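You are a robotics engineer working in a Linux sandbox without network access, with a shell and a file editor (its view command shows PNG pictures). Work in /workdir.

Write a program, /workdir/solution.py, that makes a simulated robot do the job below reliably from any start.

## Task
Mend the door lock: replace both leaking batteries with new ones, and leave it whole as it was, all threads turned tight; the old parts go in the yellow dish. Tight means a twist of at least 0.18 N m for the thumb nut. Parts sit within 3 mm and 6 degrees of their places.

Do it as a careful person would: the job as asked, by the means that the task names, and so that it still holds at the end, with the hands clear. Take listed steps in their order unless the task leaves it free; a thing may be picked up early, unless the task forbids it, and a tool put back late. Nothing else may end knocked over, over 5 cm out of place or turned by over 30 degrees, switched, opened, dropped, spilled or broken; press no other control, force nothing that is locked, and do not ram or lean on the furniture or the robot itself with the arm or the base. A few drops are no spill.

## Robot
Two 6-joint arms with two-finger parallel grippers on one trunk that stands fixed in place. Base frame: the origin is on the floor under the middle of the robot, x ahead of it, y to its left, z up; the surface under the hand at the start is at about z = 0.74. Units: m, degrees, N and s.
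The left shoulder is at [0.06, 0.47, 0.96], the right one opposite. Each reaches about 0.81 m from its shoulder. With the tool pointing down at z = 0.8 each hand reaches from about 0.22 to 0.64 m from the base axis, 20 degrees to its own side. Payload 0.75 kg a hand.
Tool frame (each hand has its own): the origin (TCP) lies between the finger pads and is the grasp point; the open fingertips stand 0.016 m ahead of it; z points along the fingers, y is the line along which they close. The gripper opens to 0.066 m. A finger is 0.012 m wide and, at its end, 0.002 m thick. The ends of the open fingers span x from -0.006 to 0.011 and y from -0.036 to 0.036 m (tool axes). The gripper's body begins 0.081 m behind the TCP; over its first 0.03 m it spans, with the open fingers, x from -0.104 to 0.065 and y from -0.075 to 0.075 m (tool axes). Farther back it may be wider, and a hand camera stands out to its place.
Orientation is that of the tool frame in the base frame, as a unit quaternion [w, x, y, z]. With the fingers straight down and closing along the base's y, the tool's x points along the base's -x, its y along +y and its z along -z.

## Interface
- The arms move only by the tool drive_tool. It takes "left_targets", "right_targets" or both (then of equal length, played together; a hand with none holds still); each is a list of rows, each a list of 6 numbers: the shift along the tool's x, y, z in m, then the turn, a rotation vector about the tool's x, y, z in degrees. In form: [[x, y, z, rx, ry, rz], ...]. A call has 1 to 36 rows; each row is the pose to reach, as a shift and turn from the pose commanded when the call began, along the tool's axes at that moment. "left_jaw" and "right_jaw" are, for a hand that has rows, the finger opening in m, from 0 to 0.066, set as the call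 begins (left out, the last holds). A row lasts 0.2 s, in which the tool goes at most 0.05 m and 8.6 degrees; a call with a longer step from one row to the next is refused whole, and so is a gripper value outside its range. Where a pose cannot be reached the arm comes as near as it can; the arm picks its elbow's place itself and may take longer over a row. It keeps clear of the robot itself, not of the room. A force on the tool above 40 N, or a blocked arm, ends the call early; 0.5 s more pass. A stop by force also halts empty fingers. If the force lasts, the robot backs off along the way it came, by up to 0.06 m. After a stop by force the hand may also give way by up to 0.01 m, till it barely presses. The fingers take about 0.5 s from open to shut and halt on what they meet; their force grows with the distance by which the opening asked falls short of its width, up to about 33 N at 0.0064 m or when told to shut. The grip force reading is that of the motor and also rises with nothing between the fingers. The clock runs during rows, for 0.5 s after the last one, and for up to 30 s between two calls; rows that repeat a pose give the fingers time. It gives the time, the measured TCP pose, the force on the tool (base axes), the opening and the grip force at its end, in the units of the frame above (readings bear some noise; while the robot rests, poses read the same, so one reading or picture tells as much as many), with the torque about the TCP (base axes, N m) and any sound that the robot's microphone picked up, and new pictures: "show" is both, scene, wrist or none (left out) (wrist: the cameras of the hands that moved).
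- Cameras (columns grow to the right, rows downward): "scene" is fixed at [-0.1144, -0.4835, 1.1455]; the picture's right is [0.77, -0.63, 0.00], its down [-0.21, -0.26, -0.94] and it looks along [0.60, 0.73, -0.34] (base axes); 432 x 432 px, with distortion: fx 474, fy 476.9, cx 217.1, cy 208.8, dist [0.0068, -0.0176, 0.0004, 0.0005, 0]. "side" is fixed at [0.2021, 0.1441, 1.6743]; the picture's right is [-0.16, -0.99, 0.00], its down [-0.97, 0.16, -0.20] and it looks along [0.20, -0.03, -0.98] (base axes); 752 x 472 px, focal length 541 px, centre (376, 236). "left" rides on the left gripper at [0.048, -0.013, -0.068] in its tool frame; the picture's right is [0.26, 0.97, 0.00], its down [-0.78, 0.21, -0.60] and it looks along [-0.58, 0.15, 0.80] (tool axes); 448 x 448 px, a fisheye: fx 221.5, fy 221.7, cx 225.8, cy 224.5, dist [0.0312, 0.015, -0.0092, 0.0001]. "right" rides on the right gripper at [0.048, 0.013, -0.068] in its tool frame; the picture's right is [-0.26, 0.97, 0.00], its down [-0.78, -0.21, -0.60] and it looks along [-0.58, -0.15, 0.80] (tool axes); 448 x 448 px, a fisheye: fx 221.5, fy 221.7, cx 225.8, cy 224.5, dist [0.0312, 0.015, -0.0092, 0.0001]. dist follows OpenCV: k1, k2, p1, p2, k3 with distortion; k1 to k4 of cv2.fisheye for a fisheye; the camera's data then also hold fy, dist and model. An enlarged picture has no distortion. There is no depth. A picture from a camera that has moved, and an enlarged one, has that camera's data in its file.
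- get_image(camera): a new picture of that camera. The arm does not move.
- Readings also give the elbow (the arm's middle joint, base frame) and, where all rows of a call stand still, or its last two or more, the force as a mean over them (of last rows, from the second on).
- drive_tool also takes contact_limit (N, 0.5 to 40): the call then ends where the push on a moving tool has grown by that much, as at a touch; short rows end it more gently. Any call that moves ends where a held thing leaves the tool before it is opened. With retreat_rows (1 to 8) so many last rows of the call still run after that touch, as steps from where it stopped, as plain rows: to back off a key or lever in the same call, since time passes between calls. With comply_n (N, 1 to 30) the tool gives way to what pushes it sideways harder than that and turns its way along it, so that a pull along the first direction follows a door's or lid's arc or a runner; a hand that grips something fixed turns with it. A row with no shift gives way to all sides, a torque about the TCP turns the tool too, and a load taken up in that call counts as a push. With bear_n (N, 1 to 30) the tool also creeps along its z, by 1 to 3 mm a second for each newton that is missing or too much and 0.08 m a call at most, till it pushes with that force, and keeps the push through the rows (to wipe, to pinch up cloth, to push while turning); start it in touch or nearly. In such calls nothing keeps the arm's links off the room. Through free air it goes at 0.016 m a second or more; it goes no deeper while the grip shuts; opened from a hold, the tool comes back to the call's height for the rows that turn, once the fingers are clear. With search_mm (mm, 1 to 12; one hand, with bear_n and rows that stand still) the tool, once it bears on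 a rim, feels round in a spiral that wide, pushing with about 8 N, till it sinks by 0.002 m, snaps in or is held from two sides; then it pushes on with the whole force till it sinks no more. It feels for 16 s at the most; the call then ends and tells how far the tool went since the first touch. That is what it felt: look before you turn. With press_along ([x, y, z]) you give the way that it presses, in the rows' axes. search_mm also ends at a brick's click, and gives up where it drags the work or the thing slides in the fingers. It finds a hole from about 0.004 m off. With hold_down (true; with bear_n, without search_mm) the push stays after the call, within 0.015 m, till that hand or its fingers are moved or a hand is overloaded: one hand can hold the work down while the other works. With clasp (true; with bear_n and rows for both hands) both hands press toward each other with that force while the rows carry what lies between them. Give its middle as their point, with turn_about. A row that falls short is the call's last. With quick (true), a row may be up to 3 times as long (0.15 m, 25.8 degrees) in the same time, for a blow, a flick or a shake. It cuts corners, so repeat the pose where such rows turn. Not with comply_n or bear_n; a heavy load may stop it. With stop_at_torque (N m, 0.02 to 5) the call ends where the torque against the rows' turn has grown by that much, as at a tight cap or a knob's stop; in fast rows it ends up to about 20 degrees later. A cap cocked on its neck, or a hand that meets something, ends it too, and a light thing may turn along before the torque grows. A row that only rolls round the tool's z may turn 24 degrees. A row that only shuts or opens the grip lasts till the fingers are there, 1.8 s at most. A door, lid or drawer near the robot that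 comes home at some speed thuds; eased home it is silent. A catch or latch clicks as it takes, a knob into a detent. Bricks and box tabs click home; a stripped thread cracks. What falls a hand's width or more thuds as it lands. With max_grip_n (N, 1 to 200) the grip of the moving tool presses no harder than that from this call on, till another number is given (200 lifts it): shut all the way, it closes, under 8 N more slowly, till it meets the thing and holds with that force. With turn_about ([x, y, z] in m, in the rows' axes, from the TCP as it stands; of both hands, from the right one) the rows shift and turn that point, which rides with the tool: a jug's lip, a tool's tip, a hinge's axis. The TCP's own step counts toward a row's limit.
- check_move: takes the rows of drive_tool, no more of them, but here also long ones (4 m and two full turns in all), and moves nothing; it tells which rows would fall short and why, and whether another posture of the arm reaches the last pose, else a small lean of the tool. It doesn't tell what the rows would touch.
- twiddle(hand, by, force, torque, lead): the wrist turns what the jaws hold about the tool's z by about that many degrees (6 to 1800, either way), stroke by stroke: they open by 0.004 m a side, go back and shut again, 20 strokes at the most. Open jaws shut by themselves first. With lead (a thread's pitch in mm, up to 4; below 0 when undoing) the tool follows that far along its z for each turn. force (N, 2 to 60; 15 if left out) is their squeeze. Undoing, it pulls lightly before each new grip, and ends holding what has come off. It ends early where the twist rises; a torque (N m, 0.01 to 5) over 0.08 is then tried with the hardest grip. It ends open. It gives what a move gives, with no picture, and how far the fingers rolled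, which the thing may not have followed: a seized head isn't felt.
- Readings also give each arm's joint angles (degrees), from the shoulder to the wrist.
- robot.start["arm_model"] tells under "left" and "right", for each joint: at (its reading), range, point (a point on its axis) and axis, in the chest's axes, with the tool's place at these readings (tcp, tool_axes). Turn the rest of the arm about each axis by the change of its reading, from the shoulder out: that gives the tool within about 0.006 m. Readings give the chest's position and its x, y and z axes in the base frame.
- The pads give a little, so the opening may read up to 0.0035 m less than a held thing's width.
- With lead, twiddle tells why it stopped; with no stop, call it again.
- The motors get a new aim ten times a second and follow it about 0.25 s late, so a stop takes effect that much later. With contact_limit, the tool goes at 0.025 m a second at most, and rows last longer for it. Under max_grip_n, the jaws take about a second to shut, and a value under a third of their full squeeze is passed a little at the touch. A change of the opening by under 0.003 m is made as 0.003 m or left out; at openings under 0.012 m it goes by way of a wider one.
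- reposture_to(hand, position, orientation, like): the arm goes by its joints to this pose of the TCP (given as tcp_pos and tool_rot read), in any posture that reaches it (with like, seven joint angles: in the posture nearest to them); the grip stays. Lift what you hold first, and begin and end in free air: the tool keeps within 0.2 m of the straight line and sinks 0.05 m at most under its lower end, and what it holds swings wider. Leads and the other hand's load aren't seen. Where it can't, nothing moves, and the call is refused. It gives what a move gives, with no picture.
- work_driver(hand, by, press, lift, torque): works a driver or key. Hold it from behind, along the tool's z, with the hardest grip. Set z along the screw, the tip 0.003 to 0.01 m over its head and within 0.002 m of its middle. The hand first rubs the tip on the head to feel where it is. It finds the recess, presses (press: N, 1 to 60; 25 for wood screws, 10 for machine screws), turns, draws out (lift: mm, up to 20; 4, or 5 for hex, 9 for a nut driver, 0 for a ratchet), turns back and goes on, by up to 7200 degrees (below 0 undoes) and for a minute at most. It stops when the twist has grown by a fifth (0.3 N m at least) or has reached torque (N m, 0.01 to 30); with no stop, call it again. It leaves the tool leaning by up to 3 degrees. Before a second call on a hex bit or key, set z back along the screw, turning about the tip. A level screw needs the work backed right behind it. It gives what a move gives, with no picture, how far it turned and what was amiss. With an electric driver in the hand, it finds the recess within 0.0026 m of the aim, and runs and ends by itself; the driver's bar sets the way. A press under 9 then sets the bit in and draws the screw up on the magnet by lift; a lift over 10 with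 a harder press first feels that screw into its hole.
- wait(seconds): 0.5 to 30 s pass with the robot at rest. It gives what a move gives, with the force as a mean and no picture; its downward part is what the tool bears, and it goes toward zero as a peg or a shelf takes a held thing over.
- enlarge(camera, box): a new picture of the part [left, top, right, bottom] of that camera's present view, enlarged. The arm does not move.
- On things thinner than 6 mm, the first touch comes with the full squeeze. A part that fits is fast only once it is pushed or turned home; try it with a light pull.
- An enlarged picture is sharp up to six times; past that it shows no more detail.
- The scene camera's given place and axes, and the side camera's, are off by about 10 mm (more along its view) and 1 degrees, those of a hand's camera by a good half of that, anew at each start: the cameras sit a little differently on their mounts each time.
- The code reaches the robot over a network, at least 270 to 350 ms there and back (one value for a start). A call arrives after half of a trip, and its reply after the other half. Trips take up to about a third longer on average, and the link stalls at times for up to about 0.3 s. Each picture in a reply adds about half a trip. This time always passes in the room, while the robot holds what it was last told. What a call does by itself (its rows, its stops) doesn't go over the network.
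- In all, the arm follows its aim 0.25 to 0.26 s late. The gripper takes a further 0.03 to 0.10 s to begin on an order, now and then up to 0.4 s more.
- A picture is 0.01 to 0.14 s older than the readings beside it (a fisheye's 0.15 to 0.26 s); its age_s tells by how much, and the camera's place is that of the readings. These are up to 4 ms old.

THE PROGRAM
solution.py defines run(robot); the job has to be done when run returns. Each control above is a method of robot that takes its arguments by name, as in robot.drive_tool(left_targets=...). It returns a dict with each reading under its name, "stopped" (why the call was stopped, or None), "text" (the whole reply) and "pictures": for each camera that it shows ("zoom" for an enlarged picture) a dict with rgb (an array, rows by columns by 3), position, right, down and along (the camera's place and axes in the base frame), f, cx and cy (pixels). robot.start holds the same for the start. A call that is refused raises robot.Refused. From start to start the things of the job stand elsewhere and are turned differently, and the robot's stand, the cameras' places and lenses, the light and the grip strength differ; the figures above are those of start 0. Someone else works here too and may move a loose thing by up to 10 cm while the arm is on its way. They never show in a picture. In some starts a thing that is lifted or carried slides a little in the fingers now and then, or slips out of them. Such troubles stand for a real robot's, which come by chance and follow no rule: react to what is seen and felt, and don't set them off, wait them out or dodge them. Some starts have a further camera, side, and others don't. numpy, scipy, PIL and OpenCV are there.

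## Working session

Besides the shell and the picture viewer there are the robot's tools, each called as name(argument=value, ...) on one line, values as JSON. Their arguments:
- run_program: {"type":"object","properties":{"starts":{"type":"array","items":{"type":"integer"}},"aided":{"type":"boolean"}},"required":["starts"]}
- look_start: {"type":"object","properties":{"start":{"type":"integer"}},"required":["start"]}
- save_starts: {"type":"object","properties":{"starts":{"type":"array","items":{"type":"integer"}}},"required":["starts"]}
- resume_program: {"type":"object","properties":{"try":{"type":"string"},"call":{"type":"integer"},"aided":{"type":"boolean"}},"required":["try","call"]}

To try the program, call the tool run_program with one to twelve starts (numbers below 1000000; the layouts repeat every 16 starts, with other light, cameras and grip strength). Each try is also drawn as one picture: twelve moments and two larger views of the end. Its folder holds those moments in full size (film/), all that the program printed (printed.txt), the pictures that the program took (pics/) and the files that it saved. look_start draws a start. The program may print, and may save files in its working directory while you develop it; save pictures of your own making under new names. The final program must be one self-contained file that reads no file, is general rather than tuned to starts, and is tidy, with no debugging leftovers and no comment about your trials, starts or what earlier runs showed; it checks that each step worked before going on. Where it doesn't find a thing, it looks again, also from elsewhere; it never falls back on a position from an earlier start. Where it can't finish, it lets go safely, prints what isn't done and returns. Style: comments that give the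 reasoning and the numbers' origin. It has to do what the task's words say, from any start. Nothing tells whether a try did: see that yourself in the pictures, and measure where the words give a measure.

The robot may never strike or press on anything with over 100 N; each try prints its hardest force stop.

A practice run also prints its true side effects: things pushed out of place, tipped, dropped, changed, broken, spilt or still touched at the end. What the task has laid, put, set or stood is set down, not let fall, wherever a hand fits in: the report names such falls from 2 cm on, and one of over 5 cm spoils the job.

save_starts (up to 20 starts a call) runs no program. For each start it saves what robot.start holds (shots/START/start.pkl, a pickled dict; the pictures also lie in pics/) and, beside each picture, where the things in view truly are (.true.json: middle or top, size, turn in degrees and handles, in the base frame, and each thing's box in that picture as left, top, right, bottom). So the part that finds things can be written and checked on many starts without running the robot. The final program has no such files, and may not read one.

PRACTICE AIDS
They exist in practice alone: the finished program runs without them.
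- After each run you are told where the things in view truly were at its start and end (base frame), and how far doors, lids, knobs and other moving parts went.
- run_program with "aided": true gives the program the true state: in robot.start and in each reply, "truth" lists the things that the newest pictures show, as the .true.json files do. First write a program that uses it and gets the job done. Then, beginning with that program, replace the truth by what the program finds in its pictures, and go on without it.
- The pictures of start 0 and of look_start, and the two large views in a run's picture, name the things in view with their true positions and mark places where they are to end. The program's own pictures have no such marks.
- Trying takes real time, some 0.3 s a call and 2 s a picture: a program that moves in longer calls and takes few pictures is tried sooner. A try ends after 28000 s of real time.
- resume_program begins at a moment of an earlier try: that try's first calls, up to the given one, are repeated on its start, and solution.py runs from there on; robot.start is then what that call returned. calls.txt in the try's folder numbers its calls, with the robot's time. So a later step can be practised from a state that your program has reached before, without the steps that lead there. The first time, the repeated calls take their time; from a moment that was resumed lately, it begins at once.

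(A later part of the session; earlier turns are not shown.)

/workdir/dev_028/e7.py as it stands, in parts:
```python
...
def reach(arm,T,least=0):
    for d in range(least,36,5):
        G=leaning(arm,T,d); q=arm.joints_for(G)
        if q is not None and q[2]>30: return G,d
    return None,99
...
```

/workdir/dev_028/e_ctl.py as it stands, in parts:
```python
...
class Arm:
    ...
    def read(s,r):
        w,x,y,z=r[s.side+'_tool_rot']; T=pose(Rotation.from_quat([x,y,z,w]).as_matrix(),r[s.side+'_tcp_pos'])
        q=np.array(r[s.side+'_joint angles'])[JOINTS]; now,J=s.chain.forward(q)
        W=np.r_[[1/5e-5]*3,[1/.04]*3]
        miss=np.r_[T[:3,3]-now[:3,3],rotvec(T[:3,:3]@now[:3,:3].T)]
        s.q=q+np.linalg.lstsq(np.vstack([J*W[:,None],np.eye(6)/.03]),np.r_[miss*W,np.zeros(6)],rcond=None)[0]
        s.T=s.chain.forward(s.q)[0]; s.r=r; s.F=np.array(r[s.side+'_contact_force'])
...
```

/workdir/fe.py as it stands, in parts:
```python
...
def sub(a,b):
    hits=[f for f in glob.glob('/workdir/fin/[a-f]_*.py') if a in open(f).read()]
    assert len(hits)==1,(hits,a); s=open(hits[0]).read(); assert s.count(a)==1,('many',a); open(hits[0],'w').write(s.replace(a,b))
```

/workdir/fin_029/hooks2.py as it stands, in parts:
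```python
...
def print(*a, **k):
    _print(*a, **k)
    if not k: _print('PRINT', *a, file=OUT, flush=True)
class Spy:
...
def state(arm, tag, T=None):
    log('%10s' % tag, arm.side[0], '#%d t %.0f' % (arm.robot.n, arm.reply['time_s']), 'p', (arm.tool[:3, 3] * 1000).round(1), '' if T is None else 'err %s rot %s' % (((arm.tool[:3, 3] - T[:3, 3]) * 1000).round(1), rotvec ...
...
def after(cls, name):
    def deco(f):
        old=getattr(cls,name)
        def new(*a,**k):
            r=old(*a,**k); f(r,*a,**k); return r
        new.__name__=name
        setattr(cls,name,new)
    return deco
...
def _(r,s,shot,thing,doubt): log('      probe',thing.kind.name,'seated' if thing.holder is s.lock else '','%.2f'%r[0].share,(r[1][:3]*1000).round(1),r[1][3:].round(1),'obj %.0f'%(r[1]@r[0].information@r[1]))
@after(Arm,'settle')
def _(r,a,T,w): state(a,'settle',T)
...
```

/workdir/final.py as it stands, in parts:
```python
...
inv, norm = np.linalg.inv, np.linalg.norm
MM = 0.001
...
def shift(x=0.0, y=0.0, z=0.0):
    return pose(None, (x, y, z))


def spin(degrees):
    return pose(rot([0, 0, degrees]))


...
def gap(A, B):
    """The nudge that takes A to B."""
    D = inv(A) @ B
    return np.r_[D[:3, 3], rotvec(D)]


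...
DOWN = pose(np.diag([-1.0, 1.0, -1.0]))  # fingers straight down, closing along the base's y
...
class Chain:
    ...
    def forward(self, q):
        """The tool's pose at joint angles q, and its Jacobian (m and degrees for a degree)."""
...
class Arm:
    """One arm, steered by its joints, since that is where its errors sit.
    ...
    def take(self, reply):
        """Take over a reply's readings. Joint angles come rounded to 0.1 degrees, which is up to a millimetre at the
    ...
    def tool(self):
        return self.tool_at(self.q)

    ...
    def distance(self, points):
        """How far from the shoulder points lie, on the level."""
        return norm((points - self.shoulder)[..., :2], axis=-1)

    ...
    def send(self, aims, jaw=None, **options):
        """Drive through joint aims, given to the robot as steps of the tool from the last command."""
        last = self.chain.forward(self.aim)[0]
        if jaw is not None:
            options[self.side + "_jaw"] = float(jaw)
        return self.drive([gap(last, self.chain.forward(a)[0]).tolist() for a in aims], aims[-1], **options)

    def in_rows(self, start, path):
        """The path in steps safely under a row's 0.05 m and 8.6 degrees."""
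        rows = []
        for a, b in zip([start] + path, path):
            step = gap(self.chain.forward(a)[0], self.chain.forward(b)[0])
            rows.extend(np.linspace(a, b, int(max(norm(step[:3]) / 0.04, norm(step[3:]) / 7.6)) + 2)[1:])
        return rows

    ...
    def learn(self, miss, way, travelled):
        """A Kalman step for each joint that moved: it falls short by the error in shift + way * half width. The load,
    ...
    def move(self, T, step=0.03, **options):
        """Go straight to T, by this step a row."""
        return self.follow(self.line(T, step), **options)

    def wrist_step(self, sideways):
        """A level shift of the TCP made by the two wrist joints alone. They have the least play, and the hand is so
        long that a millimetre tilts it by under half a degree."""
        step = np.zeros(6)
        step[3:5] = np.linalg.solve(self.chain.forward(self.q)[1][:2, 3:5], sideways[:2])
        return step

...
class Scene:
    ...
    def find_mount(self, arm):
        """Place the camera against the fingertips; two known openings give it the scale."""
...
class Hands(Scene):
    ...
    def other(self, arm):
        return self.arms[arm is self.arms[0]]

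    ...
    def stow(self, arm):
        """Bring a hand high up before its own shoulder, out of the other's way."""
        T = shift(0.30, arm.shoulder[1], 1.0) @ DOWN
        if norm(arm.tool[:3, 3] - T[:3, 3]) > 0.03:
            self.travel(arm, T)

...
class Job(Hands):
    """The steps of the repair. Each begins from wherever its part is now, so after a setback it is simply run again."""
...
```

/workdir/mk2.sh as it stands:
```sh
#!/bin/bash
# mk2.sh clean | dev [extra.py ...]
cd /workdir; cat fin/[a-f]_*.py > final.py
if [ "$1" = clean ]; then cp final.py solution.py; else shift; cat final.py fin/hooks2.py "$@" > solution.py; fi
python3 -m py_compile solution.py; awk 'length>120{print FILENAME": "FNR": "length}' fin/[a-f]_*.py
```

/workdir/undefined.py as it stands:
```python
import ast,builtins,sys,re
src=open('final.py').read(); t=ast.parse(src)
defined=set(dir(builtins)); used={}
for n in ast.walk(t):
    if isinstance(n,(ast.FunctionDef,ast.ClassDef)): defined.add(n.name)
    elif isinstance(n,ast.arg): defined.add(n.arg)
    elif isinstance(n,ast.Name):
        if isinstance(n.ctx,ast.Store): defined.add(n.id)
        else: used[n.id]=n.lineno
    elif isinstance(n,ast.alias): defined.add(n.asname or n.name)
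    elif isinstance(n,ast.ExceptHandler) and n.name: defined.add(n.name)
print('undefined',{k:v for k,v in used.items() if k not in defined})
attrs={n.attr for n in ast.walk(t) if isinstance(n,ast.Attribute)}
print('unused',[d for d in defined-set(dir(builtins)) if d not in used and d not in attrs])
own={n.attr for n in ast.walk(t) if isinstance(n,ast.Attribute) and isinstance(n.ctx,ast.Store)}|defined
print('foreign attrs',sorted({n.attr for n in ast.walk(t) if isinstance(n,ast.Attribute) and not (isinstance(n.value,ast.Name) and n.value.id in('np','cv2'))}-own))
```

run_program(starts=[50])

```text
start 50: the program ran to its end; ended at 161 s after 72 calls; force stops 0; side effects: none; picture: runs/031_start50/film.png
truly, at the start (base frame, m): door lock middle [0.405, 0.137, 0.778], turned -92.0 degrees; battery cover middle [0.37, 0.084, 0.779], turned -92.0 degrees; fresh battery middle [0.588, -0.191, 0.748], turned 178.0 degrees; fresh battery middle [0.411, -0.082, 0.754], turned 97.0 degrees; thumb nut middle [0.372, 0.134, 0.803], turned -92.0 degrees; thumb nut middle [0.368, 0.034, 0.803], turned -92.0 degrees; yellow dish top [0.36, -0.189, 0.75], turned -88.0 degrees; yellow dish middle [0.36, -0.189, 0.758], turned -88.0 degrees; repair tray middle [0.415, 0.008, 0.747], turned -88.0 degrees; cell rest middle [0.495, -0.18, 0.753], turned -88.0 degrees; recycling tub middle [0.468, -0.41, 0.75], turned -90.0 degrees
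truly, at the end (base frame, m): door lock middle [0.405, 0.137, 0.778], turned -92.0 degrees; battery cover middle [0.37, 0.084, 0.779], turned -92.0 degrees; fresh battery middle [0.588, -0.191, 0.748], turned 178.0 degrees; fresh battery middle [0.411, -0.081, 0.755], turned 97.0 degrees; thumb nut middle [0.372, 0.134, 0.803], turned -92.0 degrees; thumb nut middle [0.368, 0.034, 0.803], turned -92.0 degrees; yellow dish top [0.36, -0.189, 0.75], turned -88.0 degrees; recycling tub middle [0.468, -0.41, 0.75], turned -90.0 degrees; yellow dish middle [0.36, -0.189, 0.758], turned -88.0 degrees; cell rest middle [0.495, -0.18, 0.753], turned -88.0 degrees
0 (0.3, 0.47, 1.0) first [-2.18 -1.62 -4.88] then [2.59 4.88 1.09 0.32 1.01 0.87] c [ 0.62 -0.15 -0.18 -0.92  0.12  0.86] h [0.2  0.78 0.48 0.15 0.09 0.08]
0 (0.35, 0.08, 0.88) first [-2.42 -2.89  3.3 ] then [7.03 3.73 0.74 0.82 1.4  1.52] c [ 0.06 -0.7   0.18 -0.23 -0.14  0.11] h [0.16 1.1  0.18 0.24 0.08 0.1 ]
0 (0.52, 0.28, 0.88) first [-2.48  0.4   1.51] then [4.02 2.19 2.23 2.37 0.92 1.81] c [ 0.11 -0.91  0.04 -0.45 -0.09  0.2 ] h [0.16 1.28 0.34 0.24 0.08 0.22]
0 (0.3, -0.03, 0.88) first [1.2  1.33 0.99] then [0.7  2.78 2.81 4.12 1.77 3.9 ] c [ 0.02 -1.24  0.45 -0.02 -0.18 -0.02] h [0.21 1.14 0.18 0.24 0.08 0.28]
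0 (0.3, 0.47, 1.0) first [-4.61 -0.62  2.01] then [3.94 4.01 2.34 0.87 0.54 0.54] c [ 0.75 -0.17 -0.24 -0.85  0.07  0.8 ] h [0.3  0.7  0.44 0.24 0.15 0.27]
sync moved [ 0.01 -0.    0.02  0.01  0.    0.  ] time_s: 85.1
left_tcp_pos: [0.3, 0.4699, 1.0004]
left_tool_rot: [0.001, 0.0, 1.0, 0.0]
left_contact_force: [0.5, -0.3, 3.9]
left_moment: [-0.02, -0.04, -0.02]
left_gripper_width: 0.0661
left_grip_force: 0.0
left_joint angles: [0.0, -21.4, 0.0, 123.1, 0.0, 78.3, 0.0]
left_elbow: [0.0062, 0.4699, 1.26
1 (0.3, 0.47, 1.0) first [-0.81  0.01 -4.55] then [0.89 0.64 1.63 0.84 0.84 0.83] c [ 0.07 -0.64 -0.09 -0.01 -0.21  0.08] h [0.26 0.72 0.54 0.24 0.22 0.18]
1 (0.35, 0.08, 0.88) first [-1.    1.93 -1.98] then [6.66 3.81 1.2  2.23 1.31 2.5 ] c [ 0.02 -1.59 -0.12  0.1  -0.08  0.03] h [0.2  1.2  0.56 0.18 0.21 0.16]
1 (0.52, 0.28, 0.88) first [0.81 1.21 1.52] then [2.17 2.17 1.43 1.52 1.84 1.21] c [ 0.11 -1.26 -0.41  0.   -0.06  0.18] h [0.18 1.12 0.31 0.06 0.08 0.23]
1 (0.3, -0.03, 0.88) first [-1.08 -0.12  2.09] then [5.23 2.26 2.86 2.42 7.25 2.32] c [ 0.   -1.85 -0.56  0.13  0.11  0.02] h [0.21 1.28 0.45 0.07 0.18 0.22]
1 (0.3, 0.47, 1.0) first [ 1.73 -0.78  9.68] then [2.8  4.01 1.19 2.66 0.33 1.57] c [-0.01 -0.52 -0.09  0.11 -0.2  -0.04] h [0.22 0.68 0.46 0.09 0.25 0.16]
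```

```bash
cd /workdir; cat fe.py; cat > e1.py <<'E'
from fe import sub
sub('''    A joint is a spring with dry friction: it stands still anywhere within a dead band round its aim, and the load
    shifts that band. So a move leads each joint's aim by half the band the way that the joint is going, and band and
    shift are learnt from where the joint comes to rest.
''','''    A joint is a spring with dry friction: it stands still anywhere within a dead band round its aim, and the arm's
    weight shifts that band. So a move leads each joint's aim by half the band the way that the joint is going, and
    band and shift are learnt from where the joint comes to rest.
''')
sub('''    # Half of each joint's dead band in degrees: its friction over its stiffness.
    HALF_PLAY = np.array([0.18, 1.1, 0.45, 0.14, 0.2, 0.18])
''','''    # In degrees, at a reach of 0.5 m: the shift of each joint's dead band (the weight on it over its stiffness), and
    # half the band's width (its friction over its stiffness).
    SAG = np.array([0.0, -1.2, -0.3, 0.0, -0.1, 0.0])
    HALF_PLAY = np.array([0.18, 1.1, 0.45, 0.14, 0.2, 0.18])
''')
sub('''        self.aim = self.q.copy()
        self.band = np.c_[np.zeros(6), self.HALF_PLAY]  # for each joint: its shift and its half width
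        self.doubt = np.array([np.diag([h ** 2, (0.2 * h) ** 2]) for h in self.HALF_PLAY])
''','''        self.aim = self.q
        self.band = np.c_[self.SAG, self.HALF_PLAY]
        self.doubt = np.array([np.diag([0.5 * h, 0.2 * h]) ** 2 for h in self.HALF_PLAY])

    def wake(self):
        """Moves are given as steps from the last command, which is not told at the start. So give one: stay here."""
        position, orientation, like = (self.reply[self.side + key] for key in ("_tcp_pos", "_tool_rot", "_joint angles"))
        self.aim = self.q
        self.take(self.robot.reposture_to(hand=self.side, position=position, orientation=orientation, like=like))
''')
sub('''        self.aim = aim
        if self.reply["stopped"]:
            # A stop sets the command to the measured pose, somewhere in the dead band.
            self.aim = self.q + self.band[:, 0]
            self.doubt[:, 0, 0] += self.HALF_PLAY ** 2
        return not self.reply["stopped"]
''','''        self.aim = aim
        if self.reply["stopped"]:
            # A stop sets the command to the pose at that moment, from which the arm has since sprung back a little.
            self.aim = self.q
            self.doubt[:, 0, 0] += self.HALF_PLAY ** 2
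        return not self.reply["stopped"]
''')
sub('''    def follow(self, path, jaw=None, free=True, **options):''','''    def burden(self, q):
        """The size of each joint's band at q against its usual one. The shoulder's grows with the reach."""
        return np.r_[1, self.distance(self.chain.forward(q)[0][:3, 3]) / 0.5, 1, 1, 1, 1]

    def aim_for(self, q, way=0):
        """The aims that bring joints which are going this way (1 or -1) to q, or rest them there without strain."""
        return q + self.burden(q) * (self.band[:, 0] + way * self.band[:, 1])

    def follow(self, path, jaw=None, free=True, **options):''')
sub('''        centre, half = self.band.T
''','')
sub('''aims.append(before + centre + way * half)  #''','''aims.append(self.aim_for(before, way))  #''')
sub('''aims.append(after + centre + way * half)''','''aims.append(self.aim_for(after, way))''')
sub('''[path[-1] + centre] * free)''','''[self.aim_for(path[-1])] * free)''')
sub('''        """A Kalman step for each joint that moved: it falls short by the error in shift + way * half width. The load,
        and with it the shift, changes with the posture, so the doubt grows with the degrees travelled."""
        for j in np.flatnonzero(way):
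            P, h = self.doubt[j], np.array([1.0, way[j]])
''','''        """A Kalman step for each joint that moved: it falls short by the error in shift + way * half width. Both
        change with the posture more than the burden tells, so the doubt grows with the degrees travelled."""
        for j in np.flatnonzero(way):
            P, h = self.doubt[j], self.burden(self.q)[j] * np.array([1.0, way[j]])
''')
sub('''    def settle(self, T, within):
        """Come to T within this much sideways: with the whole arm as near as its friction allows, then by the wrist."""
        for attempt in range(6):
            miss = T[:3, 3] - self.tool[:3, 3]
            upright = attempt > 2 or abs(miss[2]) < 1.6 * MM and norm(gap(self.tool, T)[3:]) < 0.8
            if upright and norm(miss[:2]) < within:
                return
            if upright and norm(miss[:2]) < (2.5 + 0.5 * attempt) * MM:
                self.follow([self.q + self.wrist_step(miss)])
            else:
                self.move(T)
''','''    def trim(self, T, within):
        """Come to T within this much sideways by the wrist. The other joints keep their aims, and so stand still."""
        for _ in range(3):
            miss = T[:3, 3] - self.tool[:3, 3]
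            if norm(miss[:2]) < within:
                return
            goal = self.q + self.wrist_step(miss * min(1, 5 * MM / norm(miss[:2])))
            way = np.sign(goal - self.q)
            aims = self.aim_for(self.q, way), self.aim_for(goal, way), self.aim_for(goal, way), self.aim_for(goal)
            if self.send([np.where(way, aim, self.aim) for aim in aims]):
                self.learn(goal - self.q, way, 0)

    def settle(self, T, within):
        """Come to T with the whole arm, as near as its friction allows, and trim the rest."""
        for attempt in range(4):
            miss, slack = T[:3, 3] - self.tool[:3, 3], 1 + 0.2 * attempt
            if max(abs(miss[2]) / (1.5 * MM), norm(miss[:2]) / (2.5 * MM), norm(gap(self.tool, T)[3:]) / 0.8) < slack:
                break
            self.move(T)
        self.trim(T, within)
''')
sub('''            arm.settle(T, 0.6 * MM)  # a clipped cell''','''            arm.trim(T, 0.6 * MM)  # a clipped cell''')
sub('''        for arm in self.arms:
            if not self.find_mount(arm):''','''        for arm in self.arms:
            arm.wake()
            if not self.find_mount(arm):''')
E
python3 e1.py
cat > t1.py <<'E'
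def run(robot):
    spy=Spy(robot)
    job=Job(spy)
    for arm in job.arms: arm.wake()
    for arm,s in zip(job.arms,(1,-1)):
        job.stow(job.other(arm))
        for p in [(0.3,0.47,1.0),(0.35,0.08,0.88),(0.52,0.28,0.88),(0.30,-0.03,0.88),(0.3,0.47,1.0),(0.35,0.08,0.88)]:
            T=shift(*np.array(p)*[1,s,1])@DOWN
            arm.move(T); e0=(arm.tool[:3,3]-T[:3,3])*1000
            es=[]
            for d in [(15,15,15),(0,0,0),(-15,15,-15),(0,0,0),(15,-15,15),(0,0,0)]:
                U=shift(*np.array(d)*[1,s,1]*MM)@T@spin(d[0]/5); arm.move(U); es.append(norm(arm.tool[:3,3]-U[:3,3])*1000)
            n=spy.n; arm.settle(T,0.5*MM)
            print(arm.side,p,'first',e0,'then',np.array(es).round(1),'settle',spy.n-n,(arm.tool[:3,3]-T[:3,3])*1000,'c',arm.band[:,0],'h',arm.band[:,1])
E
./mk2.sh dev t1.py; python3 undefined.py
```

```text
import glob
def sub(a,b):
    hits=[f for f in glob.glob('/workdir/fin/[a-f]_*.py') if a in open(f).read()]
    assert len(hits)==1,(hits,a); s=open(hits[0]).read(); assert s.count(a)==1,('many',a); open(hits[0],'w').write(s.replace(a,b))
fin/a_head.py: 215: 121
undefined {}
unused ['_', 'run']
foreign attrs ['LinAlgError', 'Refused', '_make', '_replace', 'append', 'argmax', 'as_matrix', 'as_rotvec', 'astype', 'bite', 'cholesky', 'copy', 'count', 'crisp', 'default_rng', 'drive_tool', 'enlarge', 'entry', 'extend', 'from_matrix', 'from_quat', 'from_rotvec', 'get', 'get_image', 'index', 'items', 'join', 'lstsq', 'mean', 'patches', 'permutation', 'pitch', 'pop', 'press', 'ravel', 'reduceat', 'reposture_to', 'reshape', 'tolist', 'wait']
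```

run_program(starts=[50,30])

```text
start 50: the program ran to its end; ended at 235 s after 110 calls; force stops 0; side effects: none; picture: runs/032_start50/film.png
truly, at the start (base frame, m): door lock middle [0.405, 0.137, 0.778], turned -92.0 degrees; battery cover middle [0.37, 0.084, 0.779], turned -92.0 degrees; fresh battery middle [0.588, -0.191, 0.748], turned 178.0 degrees; fresh battery middle [0.411, -0.082, 0.754], turned 97.0 degrees; thumb nut middle [0.372, 0.134, 0.803], turned -92.0 degrees; thumb nut middle [0.368, 0.034, 0.803], turned -92.0 degrees; yellow dish top [0.36, -0.189, 0.75], turned -88.0 degrees; yellow dish middle [0.36, -0.189, 0.758], turned -88.0 degrees; repair tray middle [0.415, 0.008, 0.747], turned -88.0 degrees; cell rest middle [0.495, -0.18, 0.753], turned -88.0 degrees; recycling tub middle [0.468, -0.41, 0.75], turned -90.0 degrees
truly, at the end (base frame, m): door lock middle [0.405, 0.137, 0.778], turned -92.0 degrees; battery cover middle [0.37, 0.084, 0.779], turned -92.0 degrees; fresh battery middle [0.588, -0.191, 0.748], turned 178.0 degrees; fresh battery middle [0.411, -0.081, 0.755], turned 97.0 degrees; thumb nut middle [0.372, 0.134, 0.803], turned -92.0 degrees; thumb nut middle [0.368, 0.034, 0.803], turned -92.0 degrees; yellow dish top [0.36, -0.189, 0.75], turned -88.0 degrees; yellow dish middle [0.36, -0.189, 0.758], turned -88.0 degrees; repair tray middle [0.415, 0.008, 0.747], turned -88.0 degrees; cell rest middle [0.495, -0.18, 0.753], turned -88.0 degrees; recycling tub middle [0.468, -0.41, 0.75], turned -90.0 degrees; leaflet middle [0.728, 0.037, 0.873], turned -87.0 degrees
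left (0.3, 0.47, 1.0) first [-1.35 -1.49 -0.72] then [1.1 2.9 1.2 0.4 0.9 0.5] settle 2 [ 0.3   0.11 -0.17] c [-0.04 -1.6  -0.15 -0.11 -0.02 -0.04] h [0.13 1.48 0.44 0.15 0.15 0.16]
left (0.35, 0.08, 0.88) first [0.31 2.09 0.21] then [3.4 2.2 0.8 2.3 1.  1.7] settle 3 [ 0.02 -0.03 -0.9 ] c [-0.03 -1.47 -0.24 -0.09 -0.13  0.03] h [0.17 1.26 0.58 0.15 0.21 0.28]
left (0.52, 0.28, 0.88) first [ 0.63 -1.19 -0.01] then [3.  0.7 1.  2.2 0.6 0.8] settle 0 [ 0.2  -0.2  -0.79] c [ 0.   -1.81  0.02 -0.07 -0.11  0.01] h [0.18 1.24 0.47 0.15 0.22 0.21]
left (0.3, -0.03, 0.88) first [-1.72  0.32  2.22] then [1.2 1.8 0.6 0.7 1.2 2.9] settle 1 [ 0.12 -0.02  0.23] c [-0.12 -1.56 -0.2  -0.1  -0.15  0.04] h [0.2  1.23 0.48 0.12 0.2  0.22]
left (0.3, 0.47, 1.0) first [-1.68  1.71  0.33] then [0.5 2.4 0.2 1.8 0.8 0.7] settle 1 [-0.31  0.24  0.44] c [ 0.07 -1.4  -0.2  -0.05 -0.18  0.19] h [0.17 1.42 0.51 0.13 0.18 0.09]
left (0.35, 0.08, 0.88) first [-0.98  1.6   0.29] then [3.4 4.  2.  2.4 0.9 2.4] settle 3 [-0.38 -0.02 -1.79] c [ 0.01 -1.7  -0.18 -0.12  0.04  0.09] h [0.22 1.31 0.6  0.1  0.24 0.22]
right (0.3, 0.47, 1.0) first [ 0.68 -0.11  1.51] then [2.8 2.3 1.3 2.6 0.7 2. ] settle 2 [-0.17 -0.02  0.69] c [ 0.01 -1.41 -0.38 -0.    0.12 -0.03] h [0.19 1.68 0.54 0.06 0.15 0.15]
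right (0.35, 0.08, 0.88) first [-0.69 -0.18 -2.13] then [6.4 2.4 0.7 1.1 1.8 2.5] settle 4 [-0.29  0.32  1.92] c [ 0.03 -1.38 -0.37 -0.21 -0.27 -0.1 ] h [0.16 1.29 0.45 0.11 0.16 0.17]
right (0.52, 0.28, 0.88) first [ 0.62  0.1  -1.  ] then [1.6 0.3 1.2 1.2 2.5 0.6] settle 1 [-0.19 -0.19  0.41] c [ 0.06 -1.26 -0.5  -0.07 -0.04  0.09] h [0.18 1.19 0.37 0.13 0.1  0.17]
right (0.3, -0.03, 0.88) first [-0.18  0.21 -0.89] then [1.6 1.7 1.  1.2 2.6 1.2] settle 3 [ 0.52 -0.08  1.51] c [-0.03 -1.56 -0.25 -0.07  0.02 -0.04] h [0.15 1.1  0.18 0.13 0.15 0.24]
right (0.3, 0.47, 1.0) first [-1.48 -0.92 -2.39] then [2.  4.  0.6 1.3 0.7 0.7] settle 0 [ 0.03 -0.08  0.71] c [ 0.12 -0.78 -0.46 -0.08 -0.13  0.11] h [0.18 1.34 0.52 0.13 0.21 0.17]
right (0.35, 0.08, 0.88) first [-0.39  0.81 -4.71] then [1.2 2.8 1.  1.8 2.9 2.9] settle 2 [-0.3  -0.09 -0.68] c [-0.08 -1.22 -0.71 -0.07  0.02 -0.03] h [0.19 1.2  0.28 0.12 0.12 0.24]

start 30: the program ran to its end; ended at 240 s after 117 calls; force stops 0; side effects: none; picture: runs/032_start30/film.png
truly, at the start (base frame, m): door lock middle [0.365, 0.155, 0.778], turned -97.0 degrees; battery cover middle [0.326, 0.104, 0.779], turned -97.0 degrees; fresh battery middle [0.487, 0.102, 0.755], turned 55.0 degrees; fresh battery middle [0.567, 0.013, 0.749], turned -179.0 degrees; thumb nut middle [0.332, 0.153, 0.803], turned -97.0 degrees; thumb nut middle [0.32, 0.054, 0.803], turned -97.0 degrees; yellow dish top [0.306, -0.154, 0.75], turned -94.0 degrees; yellow dish middle [0.306, -0.154, 0.758], turned -94.0 degrees; repair tray middle [0.38, 0.036, 0.747], turned -94.0 degrees; cell rest middle [0.441, -0.158, 0.753], turned -94.0 degrees; leaflet middle [0.689, 0.072, 0.873], turned -86.0 degrees
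truly, at the end (base frame, m): door lock middle [0.365, 0.155, 0.778], turned -97.0 degrees; battery cover middle [0.326, 0.104, 0.779], turned -97.0 degrees; fresh battery middle [0.487, 0.102, 0.755], turned 55.0 degrees; fresh battery middle [0.567, 0.013, 0.749], turned -179.0 degrees; thumb nut middle [0.332, 0.153, 0.803], turned -97.0 degrees; thumb nut middle [0.32, 0.054, 0.803], turned -97.0 degrees; yellow dish top [0.306, -0.154, 0.75], turned -94.0 degrees; yellow dish middle [0.306, -0.154, 0.758], turned -94.0 degrees; cell rest middle [0.441, -0.158, 0.753], turned -94.0 degrees; repair tray middle [0.38, 0.036, 0.747], turned -94.0 degrees; leaflet middle [0.689, 0.072, 0.873], turned -86.0 degrees; recycling tub middle [0.468, -0.41, 0.75], turned -90.0 degrees
left (0.3, 0.47, 1.0) first [ 1.35 -0.69 -0.96] then [1.7 1.3 1.  0.7 1.4 0.6] settle 2 [-0.34 -0.26  0.25] c [ 0.   -1.31 -0.37  0.03 -0.    0.05] h [0.2  1.54 0.6  0.07 0.18 0.22]
left (0.35, 0.08, 0.88) first [-2.92  0.22 -2.69] then [5.9 3.5 0.9 0.4 2.4 1.3] settle 3 [0.78 0.38 0.31] c [ 0.03 -1.38 -0.37  0.04  0.06  0.08] h [0.15 1.25 0.61 0.06 0.21 0.15]
left (0.52, 0.28, 0.88) first [ 0.65 -0.6  -0.37] then [2.2 2.1 1.3 2.  1.9 1.4] settle 3 [0.59 0.42 0.42] c [-0.02 -1.24 -0.65  0.04  0.13 -0.  ] h [0.19 1.22 0.53 0.1  0.08 0.18]
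left (0.3, -0.03, 0.88) first [-1.32  1.81 -0.92] then [1.3 1.1 2.7 3.3 2.1 3.1] settle 4 [-0.61 -0.3  -0.98] c [-0.04 -1.65 -0.35 -0.07  0.17  0.07] h [0.16 1.28 0.5  0.11 0.08 0.27]
left (0.3, 0.47, 1.0) first [-0.02  1.3   2.04] then [1.2 1.8 1.5 1.2 1.4 1. ] settle 3 [ 0.07  0.23 -0.19] c [-0.07 -1.49 -0.25 -0.03 -0.01 -0.08] h [0.1  1.42 0.53 0.1  0.14 0.14]
left (0.35, 0.08, 0.88) first [-1.22  2.9   0.62] then [4.  6.8 2.7 0.6 1.  2.7] settle 1 [-0.22 -0.18 -1.59] c [-0.03 -1.47 -0.22  0.02 -0.01  0.05] h [0.16 1.17 0.57 0.08 0.11 0.21]
right (0.3, 0.47, 1.0) first [-0.69 -0.18 -0.78] then [0.7 0.8 1.4 0.9 0.9 0.3] settle 0 [-0.13  0.   -0.22] c [-0.02 -1.21 -0.59 -0.04  0.2  -0.01] h [0.21 1.44 0.59 0.08 0.24 0.19]
right (0.35, 0.08, 0.88) first [ 0.58 -0.02 -1.47] then [0.8 2.2 2.8 1.6 2.1 1.8] settle 3 [-0.3   0.39  0.61] c [ 0.01 -1.53 -0.35 -0.11 -0.07  0.03] h [0.25 1.34 0.49 0.16 0.2  0.21]
right (0.52, 0.28, 0.88) first [ 0.31  0.09 -0.77] then [1.3 3.8 2.5 1.5 1.  1.8] settle 4 [ 0.39 -0.1   2.01] c [ 0.05 -1.39 -0.39 -0.05  0.07 -0.02] h [0.18 1.19 0.4  0.15 0.2  0.25]
right (0.3, -0.03, 0.88) first [-0.9  -0.71  0.81] then [1.4 1.  3.1 2.4 1.2 0.8] settle 2 [ 0.11 -0.11  1.23] c [ 0.05 -1.4  -0.47 -0.   -0.11  0.08] h [0.19 1.27 0.37 0.15 0.19 0.24]
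right (0.3, 0.47, 1.0) first [0.97 2.   0.11] then [1.4 2.  1.1 0.8 1.1 1.7] settle 3 [-0.12 -0.29 -0.18] c [ 0.1  -1.62 -0.48 -0.13  0.13  0.13] h [0.24 1.21 0.35 0.16 0.14 0.27]
right (0.35, 0.08, 0.88) first [-0.5   1.22  0.22] then [1.8 1.4 1.8 3.  1.  2. ] settle 1 [-0.1  -0.09 -0.1 ] c [-0.1  -1.37 -0.38 -0.01  0.07 -0.12] h [0.19 1.28 0.45 0.06 0.08 0.26]
```

```bash
cd /workdir; cat > e2.py <<'E'
from fe import sub
sub('''SAG = np.array([0.0, -1.2, -0.3, 0.0, -0.1, 0.0])
    HALF_PLAY = np.array([0.18, 1.1, 0.45, 0.14, 0.2, 0.18])''','''SAG = np.array([0.0, -1.45, -0.35, 0.0, 0.0, 0.0])
    HALF_PLAY = np.array([0.18, 1.25, 0.47, 0.12, 0.17, 0.2])''')
sub('''        position, orientation, like = (self.reply[self.side + key] for key in ("_tcp_pos", "_tool_rot", "_joint angles"))
        self.aim = self.q
        self.take(self.robot.reposture_to(hand=self.side, position=position, orientation=orientation, like=like))
''','''        place, turn, joints = (self.reply[self.side + key] for key in ("_tcp_pos", "_tool_rot", "_joint angles"))
        self.aim = self.q
        self.take(self.robot.reposture_to(hand=self.side, position=place, orientation=turn, like=joints))
''')
E
python3 e2.py
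python3 - <<'E'
s=open('/workdir/fin/hooks2.py').read()
s=s.replace("@after(Arm,'settle')","""LEARN=open('learn.pkl','wb')
_learn=Arm.learn
def learn(a,miss,way,travelled):
    b=a.burden(a.q); pickle.dump(dict(n=a.robot.n,side=a.side,q=a.q,way=way,y=b*(a.band[:,0]+way*a.band[:,1])+miss,miss=miss,b=b,travelled=travelled,step=getattr(a,'laststep',None)),LEARN); LEARN.flush()
    _learn(a,miss,way,travelled)
Arm.learn=learn
_follow=Arm.follow
def follow(a,path,*x,**k):
    p=a.in_rows(a.q,path); a.laststep=np.array([p[-1]-([a.q]+p)[-2],p[-1]-a.q])
    r=_follow(a,path,*x,**k); a.laststep=None
    return r
Arm.follow=follow
@after(Arm,'trim')
def _(r,a,T,w):
    if sys._getframe(2).f_code.co_name!='settle': state(a,'trim',T)
@after(Arm,'settle')""")
open('/workdir/fin/hooks2.py','w').write(s)
E
./mk2.sh dev
```

```text
(no output)
```

run_program(starts=[25,26,27,28])

```text
start 25: the program ran to its end; ended at 1205 s after 552 calls; force stops 0; side effects: none; picture: runs/033_start25/film.png
truly, at the start (base frame, m): door lock middle [0.408, 0.348, 0.778], turned -92.0 degrees; battery cover middle [0.374, 0.294, 0.779], turned -92.0 degrees; fresh battery middle [0.394, 0.162, 0.754], turned 86.0 degrees; fresh battery middle [0.502, 0.049, 0.761], turned 178.0 degrees; thumb nut middle [0.375, 0.344, 0.803], turned -92.0 degrees; thumb nut middle [0.372, 0.244, 0.803], turned -92.0 degrees; yellow dish top [0.284, 0.029, 0.75], turned -96.0 degrees; yellow dish middle [0.284, 0.029, 0.758], turned -96.0 degrees; cell rest middle [0.419, 0.02, 0.753], turned -96.0 degrees; repair tray middle [0.364, 0.217, 0.747], turned -96.0 degrees; recycling tub middle [0.468, -0.26, 0.75], turned -90.0 degrees
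truly, at the end (base frame, m): door lock middle [0.401, 0.345, 0.778], turned -96.0 degrees; battery cover middle [0.362, 0.295, 0.779], turned -96.0 degrees; fresh battery middle [0.365, 0.313, 0.773], turned -96.0 degrees; fresh battery middle [0.361, 0.275, 0.773], turned 84.0 degrees; thumb nut middle [0.368, 0.344, 0.803], turned 35.0 degrees; thumb nut middle [0.357, 0.244, 0.803], turned 22.0 degrees; leaking battery middle [0.291, 0.028, 0.759], turned -96.0 degrees; leaking battery middle [0.274, -0.003, 0.759], turned -7.0 degrees; yellow dish top [0.285, 0.028, 0.75], turned -96.0 degrees; recycling tub middle [0.468, -0.26, 0.75], turned -90.0 degrees; repair tray middle [0.365, 0.216, 0.747], turned -96.0 degrees
Both cells are changed, the old ones lie in the dish, and the lock is closed with its nuts tight.

start 26: the program ran to its end; ended at 1380 s after 612 calls; force stops 0; side effects: none; picture: runs/033_start26/film.png
truly, at the start (base frame, m): door lock middle [0.413, 0.183, 0.778], turned -126.0 degrees; battery cover middle [0.354, 0.158, 0.779], turned -126.0 degrees; fresh battery middle [0.535, -0.005, 0.754], turned -156.0 degrees; fresh battery middle [0.589, -0.073, 0.748], turned 175.0 degrees; thumb nut middle [0.383, 0.198, 0.803], turned -126.0 degrees; thumb nut middle [0.324, 0.118, 0.803], turned -126.0 degrees; yellow dish top [0.346, -0.075, 0.75], turned -87.0 degrees; yellow dish middle [0.346, -0.075, 0.758], turned -87.0 degrees; repair tray middle [0.398, 0.122, 0.747], turned -87.0 degrees; cell rest middle [0.481, -0.064, 0.753], turned -87.0 degrees; leaflet middle [0.738, 0.1, 0.873], turned -85.0 degrees; recycling tub middle [0.518, -0.26, 0.75], turned -90.0 degrees
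truly, at the end (base frame, m): door lock middle [0.41, 0.184, 0.778], turned -128.0 degrees; battery strap middle [0.35, 0.16, 0.787], turned -128.0 degrees; battery cover middle [0.35, 0.162, 0.779], turned -128.0 degrees; fresh battery middle [0.338, 0.146, 0.773], turned 51.0 degrees; fresh battery middle [0.364, 0.054, 0.755], turned -123.0 degrees; thumb nut middle [0.381, 0.2, 0.803], turned -8.0 degrees; thumb nut middle [0.319, 0.122, 0.803], turned -34.0 degrees; leaking battery middle [0.348, -0.074, 0.759], turned -134.0 degrees; leaking battery middle [0.361, -0.047, 0.759], turned -178.0 degrees; yellow dish top [0.348, -0.077, 0.75], turned -87.0 degrees; recycling tub middle [0.518, -0.26, 0.75], turned -90.0 degrees; repair tray middle [0.399, 0.121, 0.747], turned -87.0 degrees
Trying again, as there is no sign of the fresh cell.
Both cells are changed, the old ones lie in the dish, and the lock is closed with its nuts tight.

start 27: the program ran to its end; ended at 1251 s after 563 calls; force stops 0; side effects: none; picture: runs/033_start27/film.png
truly, at the start (base frame, m): door lock middle [0.379, 0.202, 0.778], turned -73.0 degrees; battery cover middle [0.364, 0.139, 0.779], turned -73.0 degrees; fresh battery middle [0.46, -0.171, 0.748], turned 86.0 degrees; fresh battery middle [0.537, 0.02, 0.748], turned -17.0 degrees; thumb nut middle [0.349, 0.187, 0.803], turned -73.0 degrees; thumb nut middle [0.379, 0.092, 0.803], turned -73.0 degrees; yellow dish top [0.289, -0.061, 0.75], turned -91.0 degrees; yellow dish middle [0.289, -0.061, 0.758], turned -91.0 degrees; cell rest middle [0.424, -0.058, 0.753], turned -91.0 degrees; repair tray middle [0.353, 0.133, 0.747], turned -91.0 degrees; recycling tub middle [0.468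, -0.26, 0.75], turned -90.0 degrees; leaflet middle [0.71, 0.116, 0.873], turned -80.0 degrees
truly, at the end (base frame, m): door lock middle [0.376, 0.2, 0.778], turned -74.0 degrees; battery cover middle [0.361, 0.138, 0.779], turned -74.0 degrees; fresh battery middle [0.366, 0.12, 0.773], turned -73.0 degrees; fresh battery middle [0.355, 0.157, 0.773], turned -74.0 degrees; thumb nut middle [0.346, 0.186, 0.803], turned 48.0 degrees; thumb nut middle [0.374, 0.09, 0.803], turned 15.0 degrees; leaking battery middle [0.287, -0.052, 0.759], turned -76.0 degrees; leaking battery middle [0.287, -0.088, 0.759], turned -76.0 degrees; yellow dish top [0.289, -0.062, 0.75], turned -91.0 degrees; recycling tub middle [0.468, -0.26, 0.75], turned -90.0 degrees; repair tray middle [0.353, 0.133, 0.747], turned -91.0 degrees
Both cells are changed, the old ones lie in the dish, and the lock is closed with its nuts tight.

start 28: the program ran to its end; ended at 1211 s after 565 calls; force stops 0; side effects: none; picture: runs/033_start28/film.png
truly, at the start (base frame, m): door lock middle [0.361, 0.298, 0.778], turned -77.0 degrees; battery cover middle [0.341, 0.237, 0.779], turned -77.0 degrees; fresh battery middle [0.58, 0.031, 0.749], turned 144.0 degrees; fresh battery middle [0.433, 0.084, 0.76], turned -155.0 degrees; thumb nut middle [0.33, 0.286, 0.803], turned -77.0 degrees; thumb nut middle [0.353, 0.188, 0.803], turned -77.0 degrees; yellow dish top [0.3, 0.032, 0.75], turned -91.0 degrees; yellow dish middle [0.3, 0.032, 0.758], turned -91.0 degrees; cell rest middle [0.435, 0.035, 0.753], turned -91.0 degrees; repair tray middle [0.362, 0.226, 0.747], turned -91.0 degrees; recycling tub middle [0.468, -0.21, 0.75], turned -90.0 degrees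; leaflet middle [0.736, 0.295, 0.873], turned -95.0 degrees
truly, at the end (base frame, m): door lock middle [0.358, 0.296, 0.778], turned -79.0 degrees; battery cover middle [0.337, 0.236, 0.779], turned -79.0 degrees; fresh battery middle [0.34, 0.217, 0.773], turned 102.0 degrees; fresh battery middle [0.333, 0.254, 0.773], turned -79.0 degrees; thumb nut middle [0.326, 0.285, 0.803], turned 15.0 degrees; thumb nut middle [0.346, 0.187, 0.803], turned 18.0 degrees; leaking battery middle [0.298, 0.029, 0.759], turned -76.0 degrees; leaking battery middle [0.286, 0.058, 0.759], turned -76.0 degrees; repair tray middle [0.363, 0.226, 0.747], turned -91.0 degrees; recycling tub middle [0.468, -0.21, 0.75], turned -90.0 degrees; green tea tin middle [0.418, -0.83, 0.777], turned -90.0 degrees
Both cells are changed, the old ones lie in the dish, and the lock is closed with its nuts tight.
```

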